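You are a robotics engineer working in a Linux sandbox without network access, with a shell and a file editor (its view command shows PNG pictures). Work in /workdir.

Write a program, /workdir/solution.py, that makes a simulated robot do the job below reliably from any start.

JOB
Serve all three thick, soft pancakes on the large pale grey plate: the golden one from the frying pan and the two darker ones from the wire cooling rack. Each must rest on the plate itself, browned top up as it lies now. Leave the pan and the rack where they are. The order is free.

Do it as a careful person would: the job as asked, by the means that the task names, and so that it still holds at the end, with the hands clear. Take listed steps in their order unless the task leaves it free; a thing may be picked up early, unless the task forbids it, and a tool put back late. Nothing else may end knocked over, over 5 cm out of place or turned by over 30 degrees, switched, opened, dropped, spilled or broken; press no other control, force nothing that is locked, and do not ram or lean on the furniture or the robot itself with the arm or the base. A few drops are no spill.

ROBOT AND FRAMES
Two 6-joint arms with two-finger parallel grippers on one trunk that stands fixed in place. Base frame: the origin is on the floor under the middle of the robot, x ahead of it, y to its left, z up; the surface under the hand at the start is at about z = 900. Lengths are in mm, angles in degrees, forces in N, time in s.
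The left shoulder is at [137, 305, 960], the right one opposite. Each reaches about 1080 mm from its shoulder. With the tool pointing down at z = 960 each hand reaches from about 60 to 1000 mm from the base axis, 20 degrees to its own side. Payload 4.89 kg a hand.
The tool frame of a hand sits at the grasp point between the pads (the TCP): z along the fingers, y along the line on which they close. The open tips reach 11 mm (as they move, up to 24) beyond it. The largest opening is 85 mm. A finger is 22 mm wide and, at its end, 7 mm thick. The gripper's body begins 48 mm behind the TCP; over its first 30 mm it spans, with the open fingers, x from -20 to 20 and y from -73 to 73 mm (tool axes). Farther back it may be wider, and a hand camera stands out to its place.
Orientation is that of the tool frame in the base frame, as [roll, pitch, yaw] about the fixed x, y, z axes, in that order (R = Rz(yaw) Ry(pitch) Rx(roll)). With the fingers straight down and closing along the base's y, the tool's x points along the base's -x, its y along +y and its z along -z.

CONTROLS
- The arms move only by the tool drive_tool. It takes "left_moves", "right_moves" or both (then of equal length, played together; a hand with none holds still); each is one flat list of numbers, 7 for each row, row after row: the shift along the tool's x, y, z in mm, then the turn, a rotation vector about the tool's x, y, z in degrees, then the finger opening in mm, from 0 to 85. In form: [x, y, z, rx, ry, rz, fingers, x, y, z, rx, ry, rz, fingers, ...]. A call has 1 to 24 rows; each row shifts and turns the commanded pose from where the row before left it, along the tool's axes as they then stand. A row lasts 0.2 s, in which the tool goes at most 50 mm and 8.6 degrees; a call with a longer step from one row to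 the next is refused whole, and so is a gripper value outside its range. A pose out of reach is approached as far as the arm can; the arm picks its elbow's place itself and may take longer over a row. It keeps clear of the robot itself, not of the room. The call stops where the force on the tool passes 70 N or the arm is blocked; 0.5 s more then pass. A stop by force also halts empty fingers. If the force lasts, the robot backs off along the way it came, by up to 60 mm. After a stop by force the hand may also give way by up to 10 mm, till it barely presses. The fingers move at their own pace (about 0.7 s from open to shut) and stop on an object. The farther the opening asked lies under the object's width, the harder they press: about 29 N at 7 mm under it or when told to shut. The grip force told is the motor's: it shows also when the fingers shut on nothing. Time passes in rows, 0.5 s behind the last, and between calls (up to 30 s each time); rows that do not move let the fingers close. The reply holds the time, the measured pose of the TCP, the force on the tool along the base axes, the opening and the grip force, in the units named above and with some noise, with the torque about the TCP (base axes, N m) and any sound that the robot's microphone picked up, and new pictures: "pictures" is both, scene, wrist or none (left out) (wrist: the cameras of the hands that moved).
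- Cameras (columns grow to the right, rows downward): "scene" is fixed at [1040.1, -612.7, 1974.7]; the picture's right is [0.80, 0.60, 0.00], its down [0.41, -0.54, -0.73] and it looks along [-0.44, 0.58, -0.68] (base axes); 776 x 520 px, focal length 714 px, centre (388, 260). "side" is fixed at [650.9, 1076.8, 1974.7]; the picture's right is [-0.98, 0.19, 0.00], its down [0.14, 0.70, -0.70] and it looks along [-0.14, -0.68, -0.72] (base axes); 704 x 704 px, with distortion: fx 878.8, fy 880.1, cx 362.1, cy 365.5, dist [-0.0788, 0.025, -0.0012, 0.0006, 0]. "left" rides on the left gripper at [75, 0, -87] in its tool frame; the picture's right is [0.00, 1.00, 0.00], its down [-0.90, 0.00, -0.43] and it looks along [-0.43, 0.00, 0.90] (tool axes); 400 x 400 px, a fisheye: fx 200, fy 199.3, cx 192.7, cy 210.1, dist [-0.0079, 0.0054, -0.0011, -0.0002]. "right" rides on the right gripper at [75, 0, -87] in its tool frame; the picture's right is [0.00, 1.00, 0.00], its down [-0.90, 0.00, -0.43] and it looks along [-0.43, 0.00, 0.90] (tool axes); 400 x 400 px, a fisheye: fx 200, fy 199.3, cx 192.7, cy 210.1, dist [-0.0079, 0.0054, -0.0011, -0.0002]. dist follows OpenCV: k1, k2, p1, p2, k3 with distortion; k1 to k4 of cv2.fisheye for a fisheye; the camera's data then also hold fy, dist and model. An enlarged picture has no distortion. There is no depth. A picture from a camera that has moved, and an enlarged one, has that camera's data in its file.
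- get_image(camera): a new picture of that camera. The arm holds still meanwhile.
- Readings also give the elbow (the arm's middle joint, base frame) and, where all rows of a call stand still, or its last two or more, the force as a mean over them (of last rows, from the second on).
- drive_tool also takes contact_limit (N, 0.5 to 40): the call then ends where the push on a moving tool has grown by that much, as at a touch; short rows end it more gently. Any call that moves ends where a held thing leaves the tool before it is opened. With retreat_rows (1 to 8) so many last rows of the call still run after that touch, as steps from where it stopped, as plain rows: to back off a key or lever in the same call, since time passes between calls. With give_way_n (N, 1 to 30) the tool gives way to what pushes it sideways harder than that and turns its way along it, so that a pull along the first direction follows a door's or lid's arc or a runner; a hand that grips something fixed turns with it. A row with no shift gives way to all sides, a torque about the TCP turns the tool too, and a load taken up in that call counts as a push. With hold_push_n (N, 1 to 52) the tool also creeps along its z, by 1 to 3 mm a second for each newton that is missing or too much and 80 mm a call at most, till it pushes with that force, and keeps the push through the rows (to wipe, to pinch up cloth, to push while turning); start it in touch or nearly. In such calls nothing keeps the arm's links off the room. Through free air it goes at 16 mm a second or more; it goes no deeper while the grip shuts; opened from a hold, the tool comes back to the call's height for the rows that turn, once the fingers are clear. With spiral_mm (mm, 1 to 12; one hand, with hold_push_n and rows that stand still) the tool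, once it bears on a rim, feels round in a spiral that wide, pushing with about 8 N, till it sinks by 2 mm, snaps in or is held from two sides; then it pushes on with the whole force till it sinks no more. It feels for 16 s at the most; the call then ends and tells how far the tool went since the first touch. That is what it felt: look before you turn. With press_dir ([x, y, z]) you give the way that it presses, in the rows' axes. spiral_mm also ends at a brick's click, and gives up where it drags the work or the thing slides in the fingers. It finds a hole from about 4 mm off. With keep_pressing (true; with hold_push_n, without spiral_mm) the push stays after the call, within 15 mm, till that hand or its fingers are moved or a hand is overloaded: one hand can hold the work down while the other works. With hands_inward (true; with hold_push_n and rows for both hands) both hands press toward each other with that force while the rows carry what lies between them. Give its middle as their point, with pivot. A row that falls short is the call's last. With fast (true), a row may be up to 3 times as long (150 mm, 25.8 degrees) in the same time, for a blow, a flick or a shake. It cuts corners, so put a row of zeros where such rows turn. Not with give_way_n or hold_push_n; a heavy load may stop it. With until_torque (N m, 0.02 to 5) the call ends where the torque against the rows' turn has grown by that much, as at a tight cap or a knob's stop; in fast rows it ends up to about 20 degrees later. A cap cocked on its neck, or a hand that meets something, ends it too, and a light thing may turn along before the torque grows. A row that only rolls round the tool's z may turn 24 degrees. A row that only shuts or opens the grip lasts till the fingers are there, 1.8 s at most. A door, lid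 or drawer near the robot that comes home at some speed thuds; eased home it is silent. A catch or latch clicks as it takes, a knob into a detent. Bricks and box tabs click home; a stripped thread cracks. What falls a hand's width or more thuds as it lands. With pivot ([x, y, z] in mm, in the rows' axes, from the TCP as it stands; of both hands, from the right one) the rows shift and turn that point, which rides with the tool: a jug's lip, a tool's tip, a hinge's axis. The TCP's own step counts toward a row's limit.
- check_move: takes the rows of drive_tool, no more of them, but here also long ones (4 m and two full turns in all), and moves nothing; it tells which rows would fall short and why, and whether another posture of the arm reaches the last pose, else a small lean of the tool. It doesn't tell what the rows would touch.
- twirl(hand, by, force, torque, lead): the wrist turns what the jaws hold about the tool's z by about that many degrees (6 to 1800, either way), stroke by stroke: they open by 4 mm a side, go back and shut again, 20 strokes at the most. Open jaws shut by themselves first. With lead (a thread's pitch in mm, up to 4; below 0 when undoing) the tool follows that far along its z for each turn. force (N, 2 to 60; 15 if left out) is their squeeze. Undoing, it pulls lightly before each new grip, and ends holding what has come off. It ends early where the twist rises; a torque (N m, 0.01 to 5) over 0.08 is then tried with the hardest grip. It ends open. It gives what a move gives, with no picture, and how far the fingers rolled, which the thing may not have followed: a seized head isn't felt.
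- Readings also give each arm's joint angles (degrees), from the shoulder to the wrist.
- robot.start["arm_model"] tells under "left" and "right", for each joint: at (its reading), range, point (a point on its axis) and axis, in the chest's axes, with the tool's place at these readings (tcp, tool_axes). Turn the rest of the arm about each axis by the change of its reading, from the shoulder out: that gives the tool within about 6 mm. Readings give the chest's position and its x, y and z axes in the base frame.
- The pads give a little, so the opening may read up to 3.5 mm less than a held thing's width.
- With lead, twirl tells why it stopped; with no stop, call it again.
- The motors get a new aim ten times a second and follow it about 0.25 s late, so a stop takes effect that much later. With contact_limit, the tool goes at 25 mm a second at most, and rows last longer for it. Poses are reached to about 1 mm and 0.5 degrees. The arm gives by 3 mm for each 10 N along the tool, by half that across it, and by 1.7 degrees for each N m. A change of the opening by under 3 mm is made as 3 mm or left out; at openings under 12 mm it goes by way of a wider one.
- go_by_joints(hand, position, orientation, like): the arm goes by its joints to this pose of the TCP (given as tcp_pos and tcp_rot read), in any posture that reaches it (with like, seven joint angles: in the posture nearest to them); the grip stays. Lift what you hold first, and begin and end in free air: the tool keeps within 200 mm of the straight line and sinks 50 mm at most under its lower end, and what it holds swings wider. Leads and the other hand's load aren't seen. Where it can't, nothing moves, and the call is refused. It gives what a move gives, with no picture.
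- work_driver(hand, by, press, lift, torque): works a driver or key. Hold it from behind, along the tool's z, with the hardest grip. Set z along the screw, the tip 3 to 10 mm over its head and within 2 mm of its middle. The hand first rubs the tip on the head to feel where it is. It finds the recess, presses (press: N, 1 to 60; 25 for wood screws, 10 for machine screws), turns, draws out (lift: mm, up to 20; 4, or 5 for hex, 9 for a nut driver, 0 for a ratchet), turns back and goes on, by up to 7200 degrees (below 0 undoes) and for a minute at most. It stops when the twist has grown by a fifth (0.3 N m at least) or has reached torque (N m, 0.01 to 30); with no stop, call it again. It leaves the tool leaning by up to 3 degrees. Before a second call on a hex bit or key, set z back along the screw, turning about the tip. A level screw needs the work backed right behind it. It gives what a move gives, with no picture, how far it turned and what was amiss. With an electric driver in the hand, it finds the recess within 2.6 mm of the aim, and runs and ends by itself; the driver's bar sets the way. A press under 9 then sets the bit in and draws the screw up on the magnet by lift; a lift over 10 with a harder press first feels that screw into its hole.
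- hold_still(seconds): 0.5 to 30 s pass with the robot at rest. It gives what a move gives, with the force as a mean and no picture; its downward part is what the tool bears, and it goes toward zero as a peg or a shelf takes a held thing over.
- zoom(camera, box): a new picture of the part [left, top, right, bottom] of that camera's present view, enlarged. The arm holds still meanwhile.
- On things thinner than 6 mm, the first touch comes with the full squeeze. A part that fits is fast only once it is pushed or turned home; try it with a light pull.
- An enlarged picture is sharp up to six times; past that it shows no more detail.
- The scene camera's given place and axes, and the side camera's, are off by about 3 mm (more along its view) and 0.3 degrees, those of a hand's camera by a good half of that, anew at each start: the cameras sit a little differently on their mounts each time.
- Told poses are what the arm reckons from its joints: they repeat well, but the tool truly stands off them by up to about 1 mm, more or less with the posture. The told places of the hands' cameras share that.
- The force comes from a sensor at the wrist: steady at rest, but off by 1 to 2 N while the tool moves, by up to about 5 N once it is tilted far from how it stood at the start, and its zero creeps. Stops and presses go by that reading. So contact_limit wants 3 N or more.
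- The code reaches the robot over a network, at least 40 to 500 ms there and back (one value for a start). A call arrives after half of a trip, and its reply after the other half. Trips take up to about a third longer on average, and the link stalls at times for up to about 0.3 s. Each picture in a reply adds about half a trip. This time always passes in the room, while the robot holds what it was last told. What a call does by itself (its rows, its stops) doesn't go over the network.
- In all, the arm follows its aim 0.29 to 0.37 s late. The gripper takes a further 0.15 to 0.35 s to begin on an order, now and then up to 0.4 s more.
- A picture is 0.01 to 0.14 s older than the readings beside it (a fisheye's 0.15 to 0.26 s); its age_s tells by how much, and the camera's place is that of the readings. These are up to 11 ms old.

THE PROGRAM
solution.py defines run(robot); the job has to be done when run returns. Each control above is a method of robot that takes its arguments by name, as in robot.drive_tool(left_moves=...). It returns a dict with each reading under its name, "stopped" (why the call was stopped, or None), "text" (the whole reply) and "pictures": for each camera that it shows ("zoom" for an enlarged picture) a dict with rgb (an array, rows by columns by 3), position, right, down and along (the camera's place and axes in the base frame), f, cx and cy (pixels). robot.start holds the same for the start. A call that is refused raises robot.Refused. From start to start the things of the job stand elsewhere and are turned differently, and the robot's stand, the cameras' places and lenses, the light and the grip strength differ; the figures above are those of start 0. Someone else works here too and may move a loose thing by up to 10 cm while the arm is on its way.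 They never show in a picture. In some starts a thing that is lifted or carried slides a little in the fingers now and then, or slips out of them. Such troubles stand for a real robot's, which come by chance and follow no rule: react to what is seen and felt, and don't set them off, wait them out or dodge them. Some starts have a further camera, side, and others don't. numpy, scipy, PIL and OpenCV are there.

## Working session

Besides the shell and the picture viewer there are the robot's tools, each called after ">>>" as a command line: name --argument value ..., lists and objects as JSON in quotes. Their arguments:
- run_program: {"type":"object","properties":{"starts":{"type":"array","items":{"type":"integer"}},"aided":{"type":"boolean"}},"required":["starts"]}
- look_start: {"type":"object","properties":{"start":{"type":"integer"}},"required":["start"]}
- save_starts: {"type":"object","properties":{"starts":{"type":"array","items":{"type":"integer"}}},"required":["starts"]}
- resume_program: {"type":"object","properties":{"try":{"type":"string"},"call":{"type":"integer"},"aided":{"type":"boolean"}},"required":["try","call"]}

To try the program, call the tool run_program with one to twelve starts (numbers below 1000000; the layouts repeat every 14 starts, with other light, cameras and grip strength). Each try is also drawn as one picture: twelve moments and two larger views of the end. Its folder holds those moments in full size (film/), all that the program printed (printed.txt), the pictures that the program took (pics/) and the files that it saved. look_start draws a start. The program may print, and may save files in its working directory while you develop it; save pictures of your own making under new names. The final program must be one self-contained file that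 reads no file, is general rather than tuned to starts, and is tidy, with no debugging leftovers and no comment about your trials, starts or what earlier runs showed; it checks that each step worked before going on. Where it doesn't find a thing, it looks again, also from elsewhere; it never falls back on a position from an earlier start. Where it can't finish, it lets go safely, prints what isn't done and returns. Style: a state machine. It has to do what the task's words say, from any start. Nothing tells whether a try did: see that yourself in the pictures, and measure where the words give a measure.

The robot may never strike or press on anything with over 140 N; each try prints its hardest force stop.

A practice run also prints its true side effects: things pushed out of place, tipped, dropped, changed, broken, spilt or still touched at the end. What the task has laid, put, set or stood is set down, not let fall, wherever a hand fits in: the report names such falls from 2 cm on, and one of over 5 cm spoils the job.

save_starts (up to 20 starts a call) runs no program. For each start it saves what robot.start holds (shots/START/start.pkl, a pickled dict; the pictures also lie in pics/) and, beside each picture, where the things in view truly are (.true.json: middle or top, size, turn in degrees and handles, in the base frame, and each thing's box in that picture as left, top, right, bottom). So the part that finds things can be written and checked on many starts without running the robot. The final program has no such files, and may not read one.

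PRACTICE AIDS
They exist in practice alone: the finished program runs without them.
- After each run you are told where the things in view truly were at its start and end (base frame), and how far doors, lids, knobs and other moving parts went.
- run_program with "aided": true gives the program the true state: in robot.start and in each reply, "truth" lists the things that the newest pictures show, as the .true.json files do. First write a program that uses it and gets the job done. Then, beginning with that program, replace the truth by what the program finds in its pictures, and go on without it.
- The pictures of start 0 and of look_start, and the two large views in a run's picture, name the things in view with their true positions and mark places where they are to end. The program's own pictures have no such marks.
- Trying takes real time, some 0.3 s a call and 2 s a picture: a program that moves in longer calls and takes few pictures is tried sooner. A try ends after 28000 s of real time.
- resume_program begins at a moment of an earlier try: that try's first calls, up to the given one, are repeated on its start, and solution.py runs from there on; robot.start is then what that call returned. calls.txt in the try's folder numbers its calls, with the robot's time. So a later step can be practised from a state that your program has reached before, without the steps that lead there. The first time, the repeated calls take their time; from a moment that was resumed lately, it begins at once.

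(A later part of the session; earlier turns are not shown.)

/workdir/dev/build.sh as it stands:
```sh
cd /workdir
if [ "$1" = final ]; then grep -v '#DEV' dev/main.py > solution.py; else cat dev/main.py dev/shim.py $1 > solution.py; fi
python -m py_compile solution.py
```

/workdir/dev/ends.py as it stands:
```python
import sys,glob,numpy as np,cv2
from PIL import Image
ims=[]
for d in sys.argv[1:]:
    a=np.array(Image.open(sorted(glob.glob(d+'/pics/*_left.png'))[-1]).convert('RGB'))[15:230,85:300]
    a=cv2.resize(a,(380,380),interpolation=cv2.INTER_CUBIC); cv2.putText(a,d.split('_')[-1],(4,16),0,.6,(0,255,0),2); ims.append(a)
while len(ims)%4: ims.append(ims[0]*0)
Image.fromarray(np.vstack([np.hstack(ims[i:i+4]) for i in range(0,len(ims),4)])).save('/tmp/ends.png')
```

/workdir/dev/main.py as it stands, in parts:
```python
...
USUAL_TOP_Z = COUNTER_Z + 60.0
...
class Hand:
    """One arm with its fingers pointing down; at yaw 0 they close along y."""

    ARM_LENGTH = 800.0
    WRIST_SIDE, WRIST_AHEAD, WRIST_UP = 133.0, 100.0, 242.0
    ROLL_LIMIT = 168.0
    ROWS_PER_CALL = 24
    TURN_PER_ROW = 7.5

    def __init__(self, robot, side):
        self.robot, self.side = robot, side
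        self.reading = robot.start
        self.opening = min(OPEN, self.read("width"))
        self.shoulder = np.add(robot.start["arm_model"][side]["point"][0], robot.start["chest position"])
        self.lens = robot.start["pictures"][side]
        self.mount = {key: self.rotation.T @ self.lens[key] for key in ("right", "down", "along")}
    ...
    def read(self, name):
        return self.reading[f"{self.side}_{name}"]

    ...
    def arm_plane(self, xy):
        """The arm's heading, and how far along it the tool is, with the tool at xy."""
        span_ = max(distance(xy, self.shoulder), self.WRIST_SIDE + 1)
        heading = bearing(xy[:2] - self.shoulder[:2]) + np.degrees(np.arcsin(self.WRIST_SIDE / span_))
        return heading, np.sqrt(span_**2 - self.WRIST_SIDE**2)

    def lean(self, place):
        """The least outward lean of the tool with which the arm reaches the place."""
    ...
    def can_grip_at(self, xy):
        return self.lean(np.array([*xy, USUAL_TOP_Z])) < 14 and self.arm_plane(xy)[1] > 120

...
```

```bash
cd /workdir && python dev/summ.py runs/017_*
```

```text
017_start11 MPcAKmsgyaDPcAmsgyaDPcAmsgya<PUT_BACK>P<FIND_PLATE><SEARCH><SEARCH><SEARCH><SEARCH><SEARCH><SEARCH>F | arcs 201/116.6 219/116.6 | gfmin 0.5 | dfloor 0.1 4.2 -0.7 | pick 45.0/88.6 39.0/79.0 0.0/85.2 | l[1,1,-9] s[-1,0,-14] g[-1,3,-7] | s[522, 365] f[992, 443] c[530, -20] c[528, -22]
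017_start5 MPcAKmsgya<PUT_BACK>P<FIND_PLATE><SEARCH><SEARCH><SEARCH><SEARCH><SEARCH><SEARCH>F | arcs | gfmin 0.9 | dfloor 0.9 | pick 51.0/88.4 | l[-1,2,-9] |
017_start9 MPcAKmsgyaDPcAmsgyaDPc<SEARCH>Pc<SEARCH>Pc<SEARCH>Pc<SEARCH>Pc<SEARCH>Pc<SEARCH>F | arcs 204/114.2 204/114.1 | gfmin 0.6 | dfloor 2.1 7.5 | pick 48.0/89.0 30.0/80.1 | l[2,-1,-8] s[-2,-1,-14] |
```

```bash
cd /workdir && sed -i 's/USUAL_TOP_Z\])) < 14 and/USUAL_TOP_Z])) < 18 and/' dev/main.py && python - <<'E'
import numpy as np,pickle,json,glob
G={'LOG':lambda *a:0,'__name__':'__main__'}; exec(open('dev/main.py').read(),G)
out=[]
for s in range(60):
    class R: start=pickle.load(open(f'shots/{s}/start.pkl','rb'))
    h=G['Hand'](R,'left')
    for c,p in R.start['pictures'].items():
        for t in G['find_tops'](p):
            if t.xy[0]>960: out.append((s,c,t.xy.round().tolist(),float(h.lean(np.array([*t.xy,960])))))
print(out)
E
python dev/mkfault.py "{9:[('short',0,700)],11:[('short',0,730)]}" && sh dev/build.sh /tmp/fault.py
```

```text
[(7, 'left', [1037.0, 165.0], 30.0), (12, 'left', [1034.0, 210.0], 29.0), (13, 'left', [1032.0, 259.0], 26.0), (14, 'side', [1047.0, 161.0], 30.0), (15, 'left', [1040.0, 219.0], 30.0), (20, 'left', [1034.0, 223.0], 28.5), (21, 'side', [1044.0, 187.0], 30.0), (26, 'left', [1042.0, 215.0], 30.0), (35, 'side', [1041.0, 190.0], 30.0), (41, 'side', [1040.0, 286.0], 27.0), (52, 'side', [1036.0, 234.0], 28.5), (56, 'side', [1040.0, 188.0], 30.0), (58, 'right', [1035.0, 231.0], 28.0), (58, 'left', [1038.0, 272.0], 27.0)]
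```

>>> run_program --starts '[9,11]' --aided true

```text
start 9: the program ran to its end; ended at 268 s after 198 calls; force stops 0; side effects: none; picture: runs/018_start9/film.png
truly, at the start (base frame, mm): large dark pancake middle [531.0, 41.0, 931.0]; serving plate middle [544.0, 462.0, 912.0], turned -142.0 degrees; golden pancake middle [899.0, 459.0, 960.0]; small dark pancake middle [530.0, -81.0, 929.0]; cooling rack middle [530.0, -20.0, 908.0], turned 0.0 degrees; oven temperature dial middle [387.0, 415.0, 806.0], turned to 0.0 degrees (shut 0.0, open 260.0); butter pat middle [733.0, -231.0, 932.0]; butter dish middle [735.0, -245.0, 928.0], turned -90.0 degrees; top kitchen unit drawer middle [647.0, 8.0, 778.0], slid to 0.0 (shut 0.0, open 475.0); bamboo board middle [812.0, -60.0, 909.0], turned -90.0 degrees; butter pat middle [738.0, -260.0, 932.0]; fork middle [800.0, -102.0, 929.0], turned -2.0 degrees; front right knob middle [727.0, 465.0, 916.0], turned to 0.0 degrees (shut 0.0, open 160.0); back right knob middle [727.0, 545.0, 916.0], turned to 0.0 degrees (shut 0.0, open 160.0)
truly, at the end (base frame, mm): large dark pancake middle [520.0, 513.0, 924.0]; serving plate middle [544.0, 462.0, 912.0], turned -142.0 degrees; golden pancake middle [749.0, 507.0, 948.0]; small dark pancake middle [510.0, 417.0, 921.0]; front right knob middle [727.0, 465.0, 916.0], turned to -0.0 degrees (shut 0.0, open 160.0); back right knob middle [727.0, 545.0, 916.0], turned to 0.0 degrees (shut 0.0, open 160.0); back left knob middle [727.0, 625.0, 916.0], turned to 0.0 degrees (shut 0.0, open 160.0); front left knob middle [727.0, 705.0, 916.0], turned to 0.0 degrees (shut 0.0, open 160.0); frying pan middle [992.0, 443.0, 977.0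], turned -4.0 degrees; oven temperature dial middle [387.0, 415.0, 806.0], turned to 0.0 degrees (shut 0.0, open 260.0); small burner cap middle [875.0, 718.0, 923.0], turned -90.0 degrees; right pan support middle [982.0, 447.0, 921.0], turned -90.0 degrees
truly, parts that move: oven temperature dial turns from 0 (shut) to 260 (open) degrees: 0 at the start, 0 to 0 on the way, 0 at the end; top kitchen unit drawer slides from 0 (shut) to 475 (open) mm: 0 at the start, 0 to 0 on the way, 0 at the end; front right knob turns from 0 (shut) to 160 (open) degrees: 0 at the start, 0 to 0 on the way, -0 at the end; back right knob turns from 0 (shut) to 160 (open) degrees: 0 at the start, 0 to 0 on the way, 0 at the end; back left knob turns from 0 (shut) to 160 (open) degrees: 0 at the start, 0 to 0 on the way, 0 at the end; front left knob turns from 0 (shut) to 160 (open) degrees: 0 at the start, 0 to 0 on the way, 0 at the end; oven mode dial turns from 0 (shut) to 270 (open) degrees: 0 at the start, 0 to 0 on the way, 0 at the end; oven door turns from 0 (shut) to 88 (open) degrees: -0 at the start, -0 to -0 on the way, -0 at the end
Trying again: the pancake did not come up.
Trying again: the pancake did not come up.
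Trying again: the fingers did not come down beside the pancake.
Trying again: the fingers did not come down beside the pancake.
The pancake has left the fingers; looking for it.
Not done: 1 of 3 pancakes not seen lying on the plate.

start 11: the program ran to its end; ended at 127 s after 80 calls; force stops 0; side effects: none; picture: runs/018_start11/film.png
truly, at the start (base frame, mm): large dark pancake middle [531.0, 41.0, 931.0]; serving plate middle [522.0, 365.0, 912.0], turned 63.0 degrees; golden pancake middle [899.0, 459.0, 960.0]; small dark pancake middle [530.0, -81.0, 929.0]; cooling rack middle [530.0, -20.0, 908.0], turned 0.0 degrees; oven temperature dial middle [387.0, 415.0, 806.0], turned to 0.0 degrees (shut 0.0, open 260.0)
truly, at the end (base frame, mm): large dark pancake middle [494.0, 414.0, 924.0]; serving plate middle [522.0, 365.0, 912.0], turned 63.0 degrees; golden pancake middle [576.0, 366.0, 924.0]; small dark pancake middle [493.0, 316.0, 921.0]; front right knob middle [727.0, 465.0, 916.0], turned to 0.0 degrees (shut 0.0, open 160.0); back right knob middle [727.0, 545.0, 916.0], turned to 0.0 degrees (shut 0.0, open 160.0); back left knob middle [727.0, 625.0, 916.0], turned to 0.0 degrees (shut 0.0, open 160.0); oven temperature dial middle [387.0, 415.0, 806.0], turned to 0.0 degrees (shut 0.0, open 260.0); frying pan middle [992.0, 443.0, 977.0], turned -4.0 degrees; front left knob middle [727.0, 705.0, 916.0], turned to 0.0 degrees (shut 0.0, open 160.0)
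truly, parts that move: oven temperature dial turns from 0 (shut) to 260 (open) degrees: 0 at the start, 0 to 0 on the way, 0 at the end; front right knob turns from 0 (shut) to 160 (open) degrees: 0 at the start, 0 to 0 on the way, 0 at the end; back right knob turns from 0 (shut) to 160 (open) degrees: 0 at the start, 0 to 0 on the way, 0 at the end; back left knob turns from 0 (shut) to 160 (open) degrees: 0 at the start, 0 to 0 on the way, 0 at the end; front left knob turns from 0 (shut) to 160 (open) degrees: 0 at the start, 0 to 0 on the way, 0 at the end; top kitchen unit drawer slides from 0 (shut) to 475 (open) mm: 0 at the start, 0 to 0 on the way, 0 at the end; second kitchen unit drawer slides from 0 (shut) to 475 (open) mm: 0 at the start, 0 to 0 on the way, 0 at the end; oven mode dial turns from 0 (shut) to 270 (open) degrees: 0 at the start, 0 to 0 on the way, 0 at the end
All three pancakes lie side by side on the plate.
```

```bash
cd /workdir && python dev/summ.py runs/018_*
```

```text
018_start11 MPcAKmsgyaDPcAmsgyaDPcAmsgyaDPF | arcs 195/116.2 210/116.3 153/114.3 | gfmin 0.8 | dfloor 0.9 5.6 5.0 | pick 51.0/88.7 39.0/79.4 0.0/85.5 | l[2,1,-9] s[0,0,-13] g[-1,3,-17] | s[522, 365] f[992, 443] c[530, -20] c[529, -22]
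018_start9 MPcAKmsgyaDPcAmsgyaDPcAmsgAKmsgAKmsAmsAKmsAKmsgya<RECOVER>Pc<SEARCH>Pc<SEARCH>Pc<SEARCH>Pc<SEARCH>Pc<SEARCH>Pc<SEARCH>F | arcs 204/113.8 201/114.5 | gfmin 0.0 | dfloor 1.4 6.2 14.8 14.2 18.0 17.6 11.3 | pick 45.0/88.7 39.0/79.1 0.0/85.8 153.0/87.5 27.0/89.1 27.0/89.2 54.0/91.4 84.0/91.5 | l[1,0,-8] s[-2,-1,-13] g[8,3,-20] l[-82,56,-51] |
```

```bash
cd /workdir && python - <<'E'
p='dev/main.py'; s=open(p).read()
a='''        return self.lean(np.array([*xy, USUAL_TOP_Z])) < 18 and self.arm_plane(xy)[1] > 120
'''
assert a in s
s=s.replace(a,'''        upright = self.lean(np.array([*xy, USUAL_TOP_Z])) < self.GRIP_LEAN_LIMIT
        return upright and self.arm_plane(xy)[1] > 120
''').replace('''    ROLL_LIMIT = 168.0
''','''    ROLL_LIMIT = 168.0
    GRIP_LEAN_LIMIT = 14.0
''')
open(p,'w').write(s)
E
sh dev/build.sh final && diff dev/solution_v2_final.py solution.py; md5sum solution.py
```

```text
294a295
>     GRIP_LEAN_LIMIT = 14.0
347c348,349
<         return self.lean(np.array([*xy, USUAL_TOP_Z])) < 14 and self.arm_plane(xy)[1] > 120
---
>         upright = self.lean(np.array([*xy, USUAL_TOP_Z])) < self.GRIP_LEAN_LIMIT
>         return upright and self.arm_plane(xy)[1] > 120
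544c546,547
<         offsets = [top.xy - self.plate for top in tops if distance(top.xy, self.plate) < PLATE_RADIUS + 30]
---
>         offsets = [top.xy - self.plate for top in tops
>                    if distance(top.xy, self.plate) < PLATE_RADIUS + 30]
771c774,775
<             self.plate = plate
---
>             if distance(plate, self.plate) > 7:  # else the fuller view from above is the more exact
>                 self.plate = plate
775c779
<             self.spot = plate + free_spot(self.served)
---
>             self.spot = self.plate + free_spot(self.served)
5ce59f21f471ba3c0d94684e256b795e  solution.py
```

>>> run_program --starts '[700000,700001,700002,700003,700004,700005,700007,700008,700009,700010,700011,700012]'

```text
start 700000: the program ran to its end; ended at 158 s after 76 calls; force stops 0; side effects: none; picture: runs/019_start700000/film.png
truly, at the start (base frame, mm): large dark pancake middle [431.0, -9.0, 931.0]; serving plate middle [428.0, 381.0, 912.0], turned 102.0 degrees; golden pancake middle [799.0, 409.0, 960.0]; small dark pancake middle [430.0, -131.0, 929.0]; cooling rack middle [430.0, -70.0, 908.0], turned 0.0 degrees; back right knob middle [627.0, 495.0, 916.0], turned to 0.0 degrees (shut 0.0, open 160.0); back left knob middle [627.0, 575.0, 916.0], turned to 0.0 degrees (shut 0.0, open 160.0); front right knob middle [627.0, 415.0, 916.0], turned to 0.0 degrees (shut 0.0, open 160.0); front left knob middle [627.0, 655.0, 916.0], turned to 0.0 degrees (shut 0.0, open 160.0)
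truly, at the end (base frame, mm): large dark pancake middle [403.0, 428.0, 923.0]; serving plate middle [428.0, 381.0, 912.0], turned 102.0 degrees; golden pancake middle [485.0, 378.0, 924.0]; small dark pancake middle [398.0, 334.0, 921.0]; front right knob middle [627.0, 415.0, 916.0], turned to 0.0 degrees (shut 0.0, open 160.0); back right knob middle [627.0, 495.0, 916.0], turned to 0.0 degrees (shut 0.0, open 160.0); back left knob middle [627.0, 575.0, 916.0], turned to 0.0 degrees (shut 0.0, open 160.0); front left knob middle [627.0, 655.0, 916.0], turned to 0.0 degrees (shut 0.0, open 160.0); frying pan middle [892.0, 393.0, 977.0], turned -4.0 degrees; oven temperature dial middle [287.0, 365.0, 806.0], turned to 0.0 degrees (shut 0.0, open 260.0); right pan support middle [882.0, 397.0, 921.0], turned -90.0 degrees
truly, parts that move: back right knob turns from 0 (shut) to 160 (open) degrees: 0 at the start, 0 to 0 on the way, 0 at the end; back left knob turns from 0 (shut) to 160 (open) degrees: 0 at the start, 0 to 0 on the way, 0 at the end; front right knob turns from 0 (shut) to 160 (open) degrees: 0 at the start, 0 to 0 on the way, 0 at the end; front left knob turns from 0 (shut) to 160 (open) degrees: 0 at the start, 0 to 0 on the way, 0 at the end; oven temperature dial turns from 0 (shut) to 260 (open) degrees: 0 at the start, 0 to 0 on the way, 0 at the end; top kitchen unit drawer slides from 0 (shut) to 475 (open) mm: 0 at the start, 0 to 0 on the way, 0 at the end; oven mode dial turns from 0 (shut) to 270 (open) degrees: 0 at the start, 0 to 0 on the way, 0 at the end; oven door turns from 0 (shut) to 88 (open) degrees: -0 at the start, -0 to -0 on the way, -0 at the end
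All three pancakes lie side by side on the plate.

start 700001: the program ran to its end; ended at 134 s after 79 calls; force stops 0; side effects: none; picture: runs/019_start700001/film.png
truly, at the start (base frame, mm): large dark pancake middle [431.0, 41.0, 931.0]; serving plate middle [424.0, 373.0, 912.0], turned -95.0 degrees; golden pancake middle [799.0, 459.0, 960.0]; small dark pancake middle [430.0, -81.0, 929.0]; front right knob middle [627.0, 465.0, 916.0], turned to 0.0 degrees (shut 0.0, open 160.0); back right knob middle [627.0, 545.0, 916.0], turned to 0.0 degrees (shut 0.0, open 160.0); cooling rack middle [430.0, -20.0, 908.0], turned 0.0 degrees; back left knob middle [627.0, 625.0, 916.0], turned to 0.0 degrees (shut 0.0, open 160.0); front left knob middle [627.0, 705.0, 916.0], turned to 0.0 degrees (shut 0.0, open 160.0)
truly, at the end (base frame, mm): large dark pancake middle [398.0, 422.0, 924.0]; serving plate middle [424.0, 373.0, 912.0], turned -95.0 degrees; golden pancake middle [482.0, 371.0, 925.0]; small dark pancake middle [394.0, 327.0, 921.0]; front right knob middle [627.0, 465.0, 916.0], turned to 0.0 degrees (shut 0.0, open 160.0); back right knob middle [627.0, 545.0, 916.0], turned to 0.0 degrees (shut 0.0, open 160.0); back left knob middle [627.0, 625.0, 916.0], turned to 0.0 degrees (shut 0.0, open 160.0); oven temperature dial middle [287.0, 415.0, 806.0], turned to 0.0 degrees (shut 0.0, open 260.0); frying pan middle [892.0, 443.0, 977.0], turned -4.0 degrees; front left knob middle [627.0, 705.0, 916.0], turned to 0.0 degrees (shut 0.0, open 160.0)
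truly, parts that move: front right knob turns from 0 (shut) to 160 (open) degrees: 0 at the start, 0 to 0 on the way, 0 at the end; back right knob turns from 0 (shut) to 160 (open) degrees: 0 at the start, 0 to 0 on the way, 0 at the end; back left knob turns from 0 (shut) to 160 (open) degrees: 0 at the start, 0 to 0 on the way, 0 at the end; front left knob turns from 0 (shut) to 160 (open) degrees: 0 at the start, 0 to 0 on the way, 0 at the end; oven temperature dial turns from 0 (shut) to 260 (open) degrees: 0 at the start, 0 to 0 on the way, 0 at the end; top kitchen unit drawer slides from 0 (shut) to 475 (open) mm: 0 at the start, 0 to 0 on the way, 0 at the end; oven mode dial turns from 0 (shut) to 270 (open) degrees: 0 at the start, 0 to 0 on the way, 0 at the end; oven door turns from 0 (shut) to 88 (open) degrees: -0 at the start, -0 to -0 on the way, -0 at the end
All three pancakes lie side by side on the plate.

start 700002: the program ran to its end; ended at 131 s after 81 calls; force stops 0; side effects: none; picture: runs/019_start700002/film.png
truly, at the start (base frame, mm): large dark pancake middle [431.0, 91.0, 931.0]; serving plate middle [441.0, 437.0, 912.0], turned -83.0 degrees; golden pancake middle [799.0, 509.0, 960.0]; small dark pancake middle [430.0, -31.0, 929.0]; cooling rack middle [430.0, 30.0, 908.0], turned 0.0 degrees; butter pat middle [633.0, -181.0, 932.0]
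truly, at the end (base frame, mm): large dark pancake middle [416.0, 490.0, 924.0]; serving plate middle [441.0, 437.0, 912.0], turned -83.0 degrees; golden pancake middle [497.0, 434.0, 924.0]; small dark pancake middle [406.0, 390.0, 921.0]; front right knob middle [627.0, 515.0, 916.0], turned to 0.0 degrees (shut 0.0, open 160.0); back right knob middle [627.0, 595.0, 916.0], turned to 0.0 degrees (shut 0.0, open 160.0); back left knob middle [627.0, 675.0, 916.0], turned to 0.0 degrees (shut 0.0, open 160.0); frying pan middle [892.0, 493.0, 977.0], turned -4.0 degrees; oven temperature dial middle [287.0, 465.0, 806.0], turned to 0.0 degrees (shut 0.0, open 260.0); front left knob middle [627.0, 755.0, 916.0], turned to 0.0 degrees (shut 0.0, open 160.0); right pan support middle [882.0, 497.0, 921.0], turned -90.0 degrees
truly, parts that move: front right knob turns from 0 (shut) to 160 (open) degrees: 0 at the start, 0 to 0 on the way, 0 at the end; back right knob turns from 0 (shut) to 160 (open) degrees: 0 at the start, 0 to 0 on the way, 0 at the end; back left knob turns from 0 (shut) to 160 (open) degrees: 0 at the start, 0 to 0 on the way, 0 at the end; oven temperature dial turns from 0 (shut) to 260 (open) degrees: 0 at the start, 0 to 0 on the way, 0 at the end; front left knob turns from 0 (shut) to 160 (open) degrees: 0 at the start, 0 to 0 on the way, 0 at the end; top kitchen unit drawer slides from 0 (shut) to 475 (open) mm: 0 at the start, 0 to 0 on the way, 0 at the end; oven mode dial turns from 0 (shut) to 270 (open) degrees: 0 at the start, 0 to 0 on the way, 0 at the end; oven door turns from 0 (shut) to 88 (open) degrees: -0 at the start, -0 to -0 on the way, -0 at the end
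All three pancakes lie side by side on the plate.

start 700003: the program ran to its end; ended at 138 s after 80 calls; force stops 0; side effects: none; picture: runs/019_start700003/film.png
truly, at the start (base frame, mm): large dark pancake middle [481.0, 91.0, 931.0]; serving plate middle [495.0, 461.0, 912.0], turned -14.0 degrees; golden pancake middle [849.0, 509.0, 960.0]; small dark pancake middle [480.0, -31.0, 929.0]; cooling rack middle [480.0, 30.0, 908.0], turned 0.0 degrees; butter pat middle [683.0, -181.0, 932.0]; bamboo board middle [762.0, -10.0, 909.0], turned -90.0 degrees; butter dish middle [685.0, -195.0, 928.0], turned -90.0 degrees; fork middle [750.0, -52.0, 929.0], turned -2.0 degrees; butter pat middle [688.0, -210.0, 932.0]; top kitchen unit drawer middle [597.0, 58.0, 778.0], slid to 0.0 (shut 0.0, open 475.0); spoon middle [750.0, -95.0, 927.0], turned 1.0 degrees; oven temperature dial middle [337.0, 465.0, 806.0], turned to 0.0 degrees (shut 0.0, open 260.0)
truly, at the end (base frame, mm): large dark pancake middle [468.0, 510.0, 924.0]; serving plate middle [495.0, 461.0, 912.0], turned -14.0 degrees; golden pancake middle [552.0, 462.0, 925.0]; small dark pancake middle [465.0, 412.0, 921.0]; front right knob middle [677.0, 515.0, 916.0], turned to 0.0 degrees (shut 0.0, open 160.0); back right knob middle [677.0, 595.0, 916.0], turned to 0.0 degrees (shut 0.0, open 160.0); back left knob middle [677.0, 675.0, 916.0], turned to 0.0 degrees (shut 0.0, open 160.0); frying pan middle [942.0, 493.0, 977.0], turned -4.0 degrees; front left knob middle [677.0, 755.0, 916.0], turned to 0.0 degrees (shut 0.0, open 160.0); oven temperature dial middle [337.0, 465.0, 806.0], turned to 0.0 degrees (shut 0.0, open 260.0); right pan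 support middle [932.0, 497.0, 921.0], turned -90.0 degrees
truly, parts that move: top kitchen unit drawer slides from 0 (shut) to 475 (open) mm: 0 at the start, 0 to 0 on the way, 0 at the end; oven temperature dial turns from 0 (shut) to 260 (open) degrees: 0 at the start, 0 to 0 on the way, 0 at the end; front right knob turns from 0 (shut) to 160 (open) degrees: 0 at the start, 0 to 0 on the way, 0 at the end; back right knob turns from 0 (shut) to 160 (open) degrees: 0 at the start, 0 to 0 on the way, 0 at the end; back left knob turns from 0 (shut) to 160 (open) degrees: 0 at the start, 0 to 0 on the way, 0 at the end; front left knob turns from 0 (shut) to 160 (open) degrees: 0 at the start, 0 to 0 on the way, 0 at the end; oven mode dial turns from 0 (shut) to 270 (open) degrees: 0 at the start, 0 to 0 on the way, 0 at the end; oven door turns from 0 (shut) to 88 (open) degrees: -0 at the start, -0 to -0 on the way, -0 at the end
All three pancakes lie side by side on the plate.

start 700004: the program ran to its end; ended at 141 s after 79 calls; force stops 0; side effects: none; picture: runs/019_start700004/film.png
truly, at the start (base frame, mm): large dark pancake middle [531.0, -9.0, 931.0]; serving plate middle [555.0, 412.0, 912.0], turned 105.0 degrees; golden pancake middle [899.0, 409.0, 960.0]; small dark pancake middle [530.0, -131.0, 929.0]; cooling rack middle [530.0, -70.0, 908.0], turned 0.0 degrees; back right knob middle [727.0, 495.0, 916.0], turned to 0.0 degrees (shut 0.0, open 160.0); front right knob middle [727.0, 415.0, 916.0], turned to 0.0 degrees (shut 0.0, open 160.0); back left knob middle [727.0, 575.0, 916.0], turned to 0.0 degrees (shut 0.0, open 160.0)
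truly, at the end (base frame, mm): large dark pancake middle [525.0, 465.0, 925.0]; serving plate middle [555.0, 412.0, 912.0], turned 105.0 degrees; golden pancake middle [613.0, 411.0, 925.0]; small dark pancake middle [524.0, 364.0, 921.0]; front right knob middle [727.0, 415.0, 916.0], turned to 0.0 degrees (shut 0.0, open 160.0); back right knob middle [727.0, 495.0, 916.0], turned to 0.0 degrees (shut 0.0, open 160.0); back left knob middle [727.0, 575.0, 916.0], turned to 0.0 degrees (shut 0.0, open 160.0); front left knob middle [727.0, 655.0, 916.0], turned to 0.0 degrees (shut 0.0, open 160.0); frying pan middle [992.0, 393.0, 977.0], turned -4.0 degrees; oven temperature dial middle [387.0, 365.0, 806.0], turned to 0.0 degrees (shut 0.0, open 260.0); right pan support middle [982.0, 397.0, 921.0], turned -90.0 degrees; small burner cap middle [875.0, 668.0, 923.0], turned -90.0 degrees
truly, parts that move: back right knob turns from 0 (shut) to 160 (open) degrees: 0 at the start, 0 to 0 on the way, 0 at the end; front right knob turns from 0 (shut) to 160 (open) degrees: 0 at the start, 0 to 0 on the way, 0 at the end; back left knob turns from 0 (shut) to 160 (open) degrees: 0 at the start, 0 to 0 on the way, 0 at the end; front left knob turns from 0 (shut) to 160 (open) degrees: 0 at the start, 0 to 0 on the way, 0 at the end; oven temperature dial turns from 0 (shut) to 260 (open) degrees: 0 at the start, 0 to 0 on the way, 0 at the end; top kitchen unit drawer slides from 0 (shut) to 475 (open) mm: 0 at the start, 0 to 0 on the way, 0 at the end; second kitchen unit drawer slides from 0 (shut) to 475 (open) mm: 0 at the start, 0 to 0 on the way, 0 at the end; oven mode dial turns from 0 (shut) to 270 (open) degrees: 0 at the start, 0 to 0 on the way,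 0 at the end
All three pancakes lie side by side on the plate.

start 700005: the program ran to its end; ended at 129 s after 78 calls; force stops 0; side effects: none; picture: runs/019_start700005/film.png
truly, at the start (base frame, mm): large dark pancake middle [481.0, 41.0, 931.0]; serving plate middle [461.0, 293.0, 912.0], turned -174.0 degrees; golden pancake middle [849.0, 459.0, 960.0]; small dark pancake middle [480.0, -81.0, 929.0]; cooling rack middle [480.0, -20.0, 908.0], turned 0.0 degrees; butter pat middle [683.0, -231.0, 932.0]; butter dish middle [685.0, -245.0, 928.0], turned -90.0 degrees
truly, at the end (base frame, mm): large dark pancake middle [436.0, 344.0, 924.0]; serving plate middle [461.0, 293.0, 912.0], turned -174.0 degrees; golden pancake middle [518.0, 289.0, 925.0]; small dark pancake middle [427.0, 247.0, 921.0]; front right knob middle [677.0, 465.0, 916.0], turned to 0.0 degrees (shut 0.0, open 160.0); back right knob middle [677.0, 545.0, 916.0], turned to 0.0 degrees (shut 0.0, open 160.0); cooling rack middle [480.0, -20.0, 908.0], turned 0.0 degrees; oven temperature dial middle [337.0, 415.0, 806.0], turned to 0.0 degrees (shut 0.0, open 260.0); back left knob middle [677.0, 625.0, 916.0], turned to 0.0 degrees (shut 0.0, open 160.0); frying pan middle [942.0, 443.0, 977.0], turned -4.0 degrees
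truly, parts that move: front right knob turns from 0 (shut) to 160 (open) degrees: 0 at the start, 0 to 0 on the way, 0 at the end; back right knob turns from 0 (shut) to 160 (open) degrees: 0 at the start, 0 to 0 on the way, 0 at the end; oven temperature dial turns from 0 (shut) to 260 (open) degrees: 0 at the start, 0 to 0 on the way, 0 at the end; back left knob turns from 0 (shut) to 160 (open) degrees: 0 at the start, 0 to 0 on the way, 0 at the end; top kitchen unit drawer slides from 0 (shut) to 475 (open) mm: 0 at the start, 0 to 0 on the way, 0 at the end; second kitchen unit drawer slides from 0 (shut) to 475 (open) mm: 0 at the start, 0 to 0 on the way, 0 at the end; front left knob turns from 0 (shut) to 160 (open) degrees: 0 at the start, 0 to 0 on the way, 0 at the end; oven mode dial turns from 0 (shut) to 270 (open) degrees: 0 at the start, 0 to 0 on the way, 0 at the end
All three pancakes lie side by side on the plate.

start 700007: the program ran to its end; ended at 129 s after 80 calls; force stops 0; side effects: none; picture: runs/019_start700007/film.png
truly, at the start (base frame, mm): large dark pancake middle [431.0, -9.0, 931.0]; serving plate middle [398.0, 373.0, 912.0], turned -86.0 degrees; golden pancake middle [799.0, 409.0, 960.0]; small dark pancake middle [430.0, -131.0, 929.0]; cooling rack middle [430.0, -70.0, 908.0], turned 0.0 degrees; back right knob middle [627.0, 495.0, 916.0], turned to 0.0 degrees (shut 0.0, open 160.0); back left knob middle [627.0, 575.0, 916.0], turned to 0.0 degrees (shut 0.0, open 160.0); front right knob middle [627.0, 415.0, 916.0], turned to 0.0 degrees (shut 0.0, open 160.0); front left knob middle [627.0, 655.0, 916.0], turned to 0.0 degrees (shut 0.0, open 160.0)
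truly, at the end (base frame, mm): large dark pancake middle [369.0, 421.0, 924.0]; serving plate middle [398.0, 373.0, 912.0], turned -86.0 degrees; golden pancake middle [452.0, 370.0, 924.0]; small dark pancake middle [366.0, 325.0, 921.0]; front right knob middle [627.0, 415.0, 916.0], turned to 0.0 degrees (shut 0.0, open 160.0); back right knob middle [627.0, 495.0, 916.0], turned to 0.0 degrees (shut 0.0, open 160.0); back left knob middle [627.0, 575.0, 916.0], turned to 0.0 degrees (shut 0.0, open 160.0); oven temperature dial middle [287.0, 365.0, 806.0], turned to 0.0 degrees (shut 0.0, open 260.0); front left knob middle [627.0, 655.0, 916.0], turned to 0.0 degrees (shut 0.0, open 160.0); frying pan middle [892.0, 393.0, 977.0], turned -4.0 degrees
truly, parts that move: back right knob turns from 0 (shut) to 160 (open) degrees: 0 at the start, 0 to 0 on the way, 0 at the end; back left knob turns from 0 (shut) to 160 (open) degrees: 0 at the start, 0 to 0 on the way, 0 at the end; front right knob turns from 0 (shut) to 160 (open) degrees: 0 at the start, 0 to 0 on the way, 0 at the end; front left knob turns from 0 (shut) to 160 (open) degrees: 0 at the start, 0 to 0 on the way, 0 at the end; oven temperature dial turns from 0 (shut) to 260 (open) degrees: 0 at the start, 0 to 0 on the way, 0 at the end; top kitchen unit drawer slides from 0 (shut) to 475 (open) mm: 0 at the start, 0 to 0 on the way, 0 at the end; oven mode dial turns from 0 (shut) to 270 (open) degrees: 0 at the start, 0 to 0 on the way, 0 at the end; oven door turns from 0 (shut) to 88 (open) degrees: -0 at the start, -0 to -0 on the way, -0 at the end
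All three pancakes lie side by side on the plate.

start 700008: the program ran to its end; ended at 146 s after 79 calls; force stops 0; side effects: none; picture: runs/019_start700008/film.png
truly, at the start (base frame, mm): large dark pancake middle [481.0, 91.0, 931.0]; serving plate middle [463.0, 416.0, 912.0], turned -12.0 degrees; golden pancake middle [849.0, 509.0, 960.0]; small dark pancake middle [480.0, -31.0, 929.0]; cooling rack middle [480.0, 30.0, 908.0], turned 0.0 degrees; front right knob middle [677.0, 515.0, 916.0], turned to 0.0 degrees (shut 0.0, open 160.0); oven temperature dial middle [337.0, 465.0, 806.0], turned to 0.0 degrees (shut 0.0, open 260.0); back right knob middle [677.0, 595.0, 916.0], turned to 0.0 degrees (shut 0.0, open 160.0)
truly, at the end (base frame, mm): large dark pancake middle [436.0, 467.0, 924.0]; serving plate middle [463.0, 416.0, 912.0], turned -12.0 degrees; golden pancake middle [520.0, 416.0, 924.0]; small dark pancake middle [434.0, 369.0, 921.0]; front right knob middle [677.0, 515.0, 916.0], turned to 0.0 degrees (shut 0.0, open 160.0); back right knob middle [677.0, 595.0, 916.0], turned to 0.0 degrees (shut 0.0, open 160.0); back left knob middle [677.0, 675.0, 916.0], turned to 0.0 degrees (shut 0.0, open 160.0); oven temperature dial middle [337.0, 465.0, 806.0], turned to 0.0 degrees (shut 0.0, open 260.0); frying pan middle [942.0, 493.0, 977.0], turned -4.0 degrees; front left knob middle [677.0, 755.0, 916.0], turned to 0.0 degrees (shut 0.0, open 160.0); cooling rack middle [481.0, 30.0, 908.0], turned 0.0 degrees
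truly, parts that move: front right knob turns from 0 (shut) to 160 (open) degrees: 0 at the start, 0 to 0 on the way, 0 at the end; oven temperature dial turns from 0 (shut) to 260 (open) degrees: 0 at the start, 0 to 0 on the way, 0 at the end; back right knob turns from 0 (shut) to 160 (open) degrees: 0 at the start, 0 to 0 on the way, 0 at the end; back left knob turns from 0 (shut) to 160 (open) degrees: 0 at the start, 0 to 0 on the way, 0 at the end; front left knob turns from 0 (shut) to 160 (open) degrees: 0 at the start, 0 to 0 on the way, 0 at the end; top kitchen unit drawer slides from 0 (shut) to 475 (open) mm: 0 at the start, 0 to 0 on the way, 0 at the end; second kitchen unit drawer slides from 0 (shut) to 475 (open) mm: 0 at the start, 0 to 0 on the way, 0 at the end; oven mode dial turns from 0 (shut) to 270 (open) degrees: 0 at the start, 0 to 0 on the way, 0 at the end
All three pancakes lie side by side on the plate.

start 700009: the program ran to its end; ended at 148 s after 76 calls; force stops 0; side effects: none; picture: runs/019_start700009/film.png
truly, at the start (base frame, mm): large dark pancake middle [531.0, 41.0, 931.0]; serving plate middle [544.0, 462.0, 912.0], turned -142.0 degrees; golden pancake middle [899.0, 459.0, 960.0]; small dark pancake middle [530.0, -81.0, 929.0]; cooling rack middle [530.0, -20.0, 908.0], turned 0.0 degrees; oven temperature dial middle [387.0, 415.0, 806.0], turned to 0.0 degrees (shut 0.0, open 260.0); front right knob middle [727.0, 465.0, 916.0], turned to 0.0 degrees (shut 0.0, open 160.0); back right knob middle [727.0, 545.0, 916.0], turned to 0.0 degrees (shut 0.0, open 160.0)
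truly, at the end (base frame, mm): large dark pancake middle [519.0, 513.0, 924.0]; serving plate middle [544.0, 462.0, 912.0], turned -142.0 degrees; golden pancake middle [600.0, 460.0, 924.0]; small dark pancake middle [514.0, 415.0, 921.0]; front right knob middle [727.0, 465.0, 916.0], turned to 0.0 degrees (shut 0.0, open 160.0); back right knob middle [727.0, 545.0, 916.0], turned to 0.0 degrees (shut 0.0, open 160.0); back left knob middle [727.0, 625.0, 916.0], turned to 0.0 degrees (shut 0.0, open 160.0); front left knob middle [727.0, 705.0, 916.0], turned to 0.0 degrees (shut 0.0, open 160.0); frying pan middle [992.0, 443.0, 977.0], turned -4.0 degrees; oven temperature dial middle [387.0, 415.0, 806.0], turned to 0.0 degrees (shut 0.0, open 260.0); small burner cap middle [875.0, 718.0, 923.0], turned -90.0 degrees; right pan support middle [982.0, 447.0, 921.0], turned -90.0 degrees
truly, parts that move: oven temperature dial turns from 0 (shut) to 260 (open) degrees: 0 at the start, 0 to 0 on the way, 0 at the end; front right knob turns from 0 (shut) to 160 (open) degrees: 0 at the start, 0 to 0 on the way, 0 at the end; back right knob turns from 0 (shut) to 160 (open) degrees: 0 at the start, 0 to 0 on the way, 0 at the end; back left knob turns from 0 (shut) to 160 (open) degrees: 0 at the start, 0 to 0 on the way, 0 at the end; front left knob turns from 0 (shut) to 160 (open) degrees: 0 at the start, 0 to 0 on the way, 0 at the end; top kitchen unit drawer slides from 0 (shut) to 475 (open) mm: 0 at the start, 0 to 0 on the way, 0 at the end; second kitchen unit drawer slides from 0 (shut) to 475 (open) mm: 0 at the start, 0 to 0 on the way, 0 at the end; oven mode dial turns from 0 (shut) to 270 (open) degrees: 0 at the start, 0 to 0 on the way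, 0 at the end
All three pancakes lie side by side on the plate.

start 700010: the program ran to its end; ended at 139 s after 81 calls; force stops 0; side effects: none; picture: runs/019_start700010/film.png
truly, at the start (base frame, mm): large dark pancake middle [431.0, 41.0, 931.0]; serving plate middle [441.0, 390.0, 912.0], turned 24.0 degrees; golden pancake middle [799.0, 459.0, 960.0]; small dark pancake middle [430.0, -81.0, 929.0]; cooling rack middle [430.0, -20.0, 908.0], turned 0.0 degrees; front right knob middle [627.0, 465.0, 916.0], turned to 0.0 degrees (shut 0.0, open 160.0)
truly, at the end (base frame, mm): large dark pancake middle [414.0, 439.0, 924.0]; serving plate middle [441.0, 390.0, 912.0], turned 24.0 degrees; golden pancake middle [499.0, 389.0, 925.0]; small dark pancake middle [411.0, 344.0, 921.0]; front right knob middle [627.0, 465.0, 916.0], turned to 0.0 degrees (shut 0.0, open 160.0); back right knob middle [627.0, 545.0, 916.0], turned to 0.0 degrees (shut 0.0, open 160.0); back left knob middle [627.0, 625.0, 916.0], turned to 0.0 degrees (shut 0.0, open 160.0); frying pan middle [892.0, 443.0, 977.0], turned -4.0 degrees; front left knob middle [627.0, 705.0, 916.0], turned to 0.0 degrees (shut 0.0, open 160.0); oven temperature dial middle [287.0, 415.0, 806.0], turned to 0.0 degrees (shut 0.0, open 260.0); right pan support middle [882.0, 447.0, 921.0], turned -90.0 degrees
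truly, parts that move: front right knob turns from 0 (shut) to 160 (open) degrees: 0 at the start, 0 to 0 on the way, 0 at the end; back right knob turns from 0 (shut) to 160 (open) degrees: 0 at the start, 0 to 0 on the way, 0 at the end; back left knob turns from 0 (shut) to 160 (open) degrees: 0 at the start, 0 to 0 on the way, 0 at the end; oven temperature dial turns from 0 (shut) to 260 (open) degrees: 0 at the start, 0 to 0 on the way, 0 at the end; front left knob turns from 0 (shut) to 160 (open) degrees: 0 at the start, 0 to 0 on the way, 0 at the end; top kitchen unit drawer slides from 0 (shut) to 475 (open) mm: 0 at the start, 0 to 0 on the way, 0 at the end; oven mode dial turns from 0 (shut) to 270 (open) degrees: 0 at the start, 0 to 0 on the way, 0 at the end; oven door turns from 0 (shut) to 88 (open) degrees: -0 at the start, -0 to -0 on the way, -0 at the end
All three pancakes lie side by side on the plate.

start 700011: the program ran to its end; ended at 128 s after 77 calls; force stops 0; side effects: none; picture: runs/019_start700011/film.png
truly, at the start (base frame, mm): large dark pancake middle [531.0, 41.0, 931.0]; serving plate middle [522.0, 365.0, 912.0], turned 63.0 degrees; golden pancake middle [899.0, 459.0, 960.0]; small dark pancake middle [530.0, -81.0, 929.0]; cooling rack middle [530.0, -20.0, 908.0], turned 0.0 degrees
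truly, at the end (base frame, mm): large dark pancake middle [493.0, 412.0, 924.0]; serving plate middle [522.0, 365.0, 912.0], turned 63.0 degrees; golden pancake middle [577.0, 363.0, 924.0]; small dark pancake middle [492.0, 316.0, 921.0]; front right knob middle [727.0, 465.0, 916.0], turned to 0.0 degrees (shut 0.0, open 160.0); back right knob middle [727.0, 545.0, 916.0], turned to 0.0 degrees (shut 0.0, open 160.0); back left knob middle [727.0, 625.0, 916.0], turned to 0.0 degrees (shut 0.0, open 160.0); oven temperature dial middle [387.0, 415.0, 806.0], turned to 0.0 degrees (shut 0.0, open 260.0); frying pan middle [992.0, 443.0, 977.0], turned -4.0 degrees; front left knob middle [727.0, 705.0, 916.0], turned to 0.0 degrees (shut 0.0, open 160.0)
truly, parts that move: front right knob turns from 0 (shut) to 160 (open) degrees: 0 at the start, 0 to 0 on the way, 0 at the end; back right knob turns from 0 (shut) to 160 (open) degrees: 0 at the start, 0 to 0 on the way, 0 at the end; back left knob turns from 0 (shut) to 160 (open) degrees: 0 at the start, 0 to 0 on the way, 0 at the end; oven temperature dial turns from 0 (shut) to 260 (open) degrees: 0 at the start, 0 to 0 on the way, 0 at the end; front left knob turns from 0 (shut) to 160 (open) degrees: 0 at the start, 0 to 0 on the way, 0 at the end; top kitchen unit drawer slides from 0 (shut) to 475 (open) mm: 0 at the start, 0 to 0 on the way, 0 at the end; second kitchen unit drawer slides from 0 (shut) to 475 (open) mm: 0 at the start, 0 to 0 on the way, 0 at the end; oven mode dial turns from 0 (shut) to 270 (open) degrees: 0 at the start, 0 to 0 on the way, 0 at the end
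All three pancakes lie side by side on the plate.

start 700012: the program ran to its end; ended at 148 s after 80 calls; force stops 0; side effects: none; picture: runs/019_start700012/film.png
truly, at the start (base frame, mm): large dark pancake middle [431.0, 41.0, 931.0]; serving plate middle [498.0, 366.0, 912.0], turned 82.0 degrees; golden pancake middle [799.0, 459.0, 960.0]; small dark pancake middle [430.0, -81.0, 929.0]; cooling rack middle [430.0, -20.0, 908.0], turned 0.0 degrees; front right knob middle [627.0, 465.0, 916.0], turned to 0.0 degrees (shut 0.0, open 160.0); oven temperature dial middle [287.0, 415.0, 806.0], turned to 0.0 degrees (shut 0.0, open 260.0); back right knob middle [627.0, 545.0, 916.0], turned to 0.0 degrees (shut 0.0, open 160.0); butter pat middle [633.0, -231.0, 932.0]; bamboo board middle [712.0, -60.0, 909.0], turned -90.0 degrees; fork middle [700.0, -102.0, 929.0], turned -2.0 degrees; butter dish middle [635.0, -245.0, 928.0], turned -90.0 degrees; top kitchen unit drawer middle [547.0, 8.0, 778.0], slid to 0.0 (shut 0.0, open 475.0); butter pat middle [638.0, -260.0, 932.0]
truly, at the end (base frame, mm): large dark pancake middle [469.0, 415.0, 924.0]; serving plate middle [498.0, 366.0, 912.0], turned 82.0 degrees; golden pancake middle [558.0, 366.0, 925.0]; small dark pancake middle [471.0, 316.0, 921.0]; front right knob middle [627.0, 465.0, 916.0], turned to 0.0 degrees (shut 0.0, open 160.0); back right knob middle [627.0, 545.0, 916.0], turned to 0.0 degrees (shut 0.0, open 160.0); frying pan middle [892.0, 443.0, 977.0], turned -4.0 degrees; back left knob middle [627.0, 625.0, 916.0], turned to 0.0 degrees (shut 0.0, open 160.0); right pan support middle [882.0, 447.0, 921.0], turned -90.0 degrees; front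 left knob middle [627.0, 705.0, 916.0], turned to 0.0 degrees (shut 0.0, open 160.0); oven temperature dial middle [287.0, 415.0, 806.0], turned to 0.0 degrees (shut 0.0, open 260.0)
truly, parts that move: front right knob turns from 0 (shut) to 160 (open) degrees: 0 at the start, 0 to 0 on the way, 0 at the end; oven temperature dial turns from 0 (shut) to 260 (open) degrees: 0 at the start, 0 to 0 on the way, 0 at the end; back right knob turns from 0 (shut) to 160 (open) degrees: 0 at the start, 0 to 0 on the way, 0 at the end; top kitchen unit drawer slides from 0 (shut) to 475 (open) mm: 0 at the start, 0 to 0 on the way, 0 at the end; back left knob turns from 0 (shut) to 160 (open) degrees: 0 at the start, 0 to 0 on the way, 0 at the end; front left knob turns from 0 (shut) to 160 (open) degrees: 0 at the start, 0 to 0 on the way, 0 at the end; oven mode dial turns from 0 (shut) to 270 (open) degrees: 0 at the start, 0 to 0 on the way, 0 at the end
All three pancakes lie side by side on the plate.
```

```bash
cd /workdir && python dev/ends.py runs/019_*; cat runs/019_*/printed.txt | sort | uniq -c; md5sum solution.py runs/019_start700000/solution.py; grep -c -E "LOG|#DEV|truth" solution.py
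```

```text
     12 All three pancakes lie side by side on the plate.
5ce59f21f471ba3c0d94684e256b795e  solution.py
5ce59f21f471ba3c0d94684e256b795e  runs/019_start700000/solution.py
0
```

View /tmp/ends.png

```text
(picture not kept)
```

```bash
cd /workdir && md5sum solution.py && python3 -c "import ast;ast.parse(open('solution.py').read());print('parses')"
```

```text
5ce59f21f471ba3c0d94684e256b795e  solution.py
parses
```

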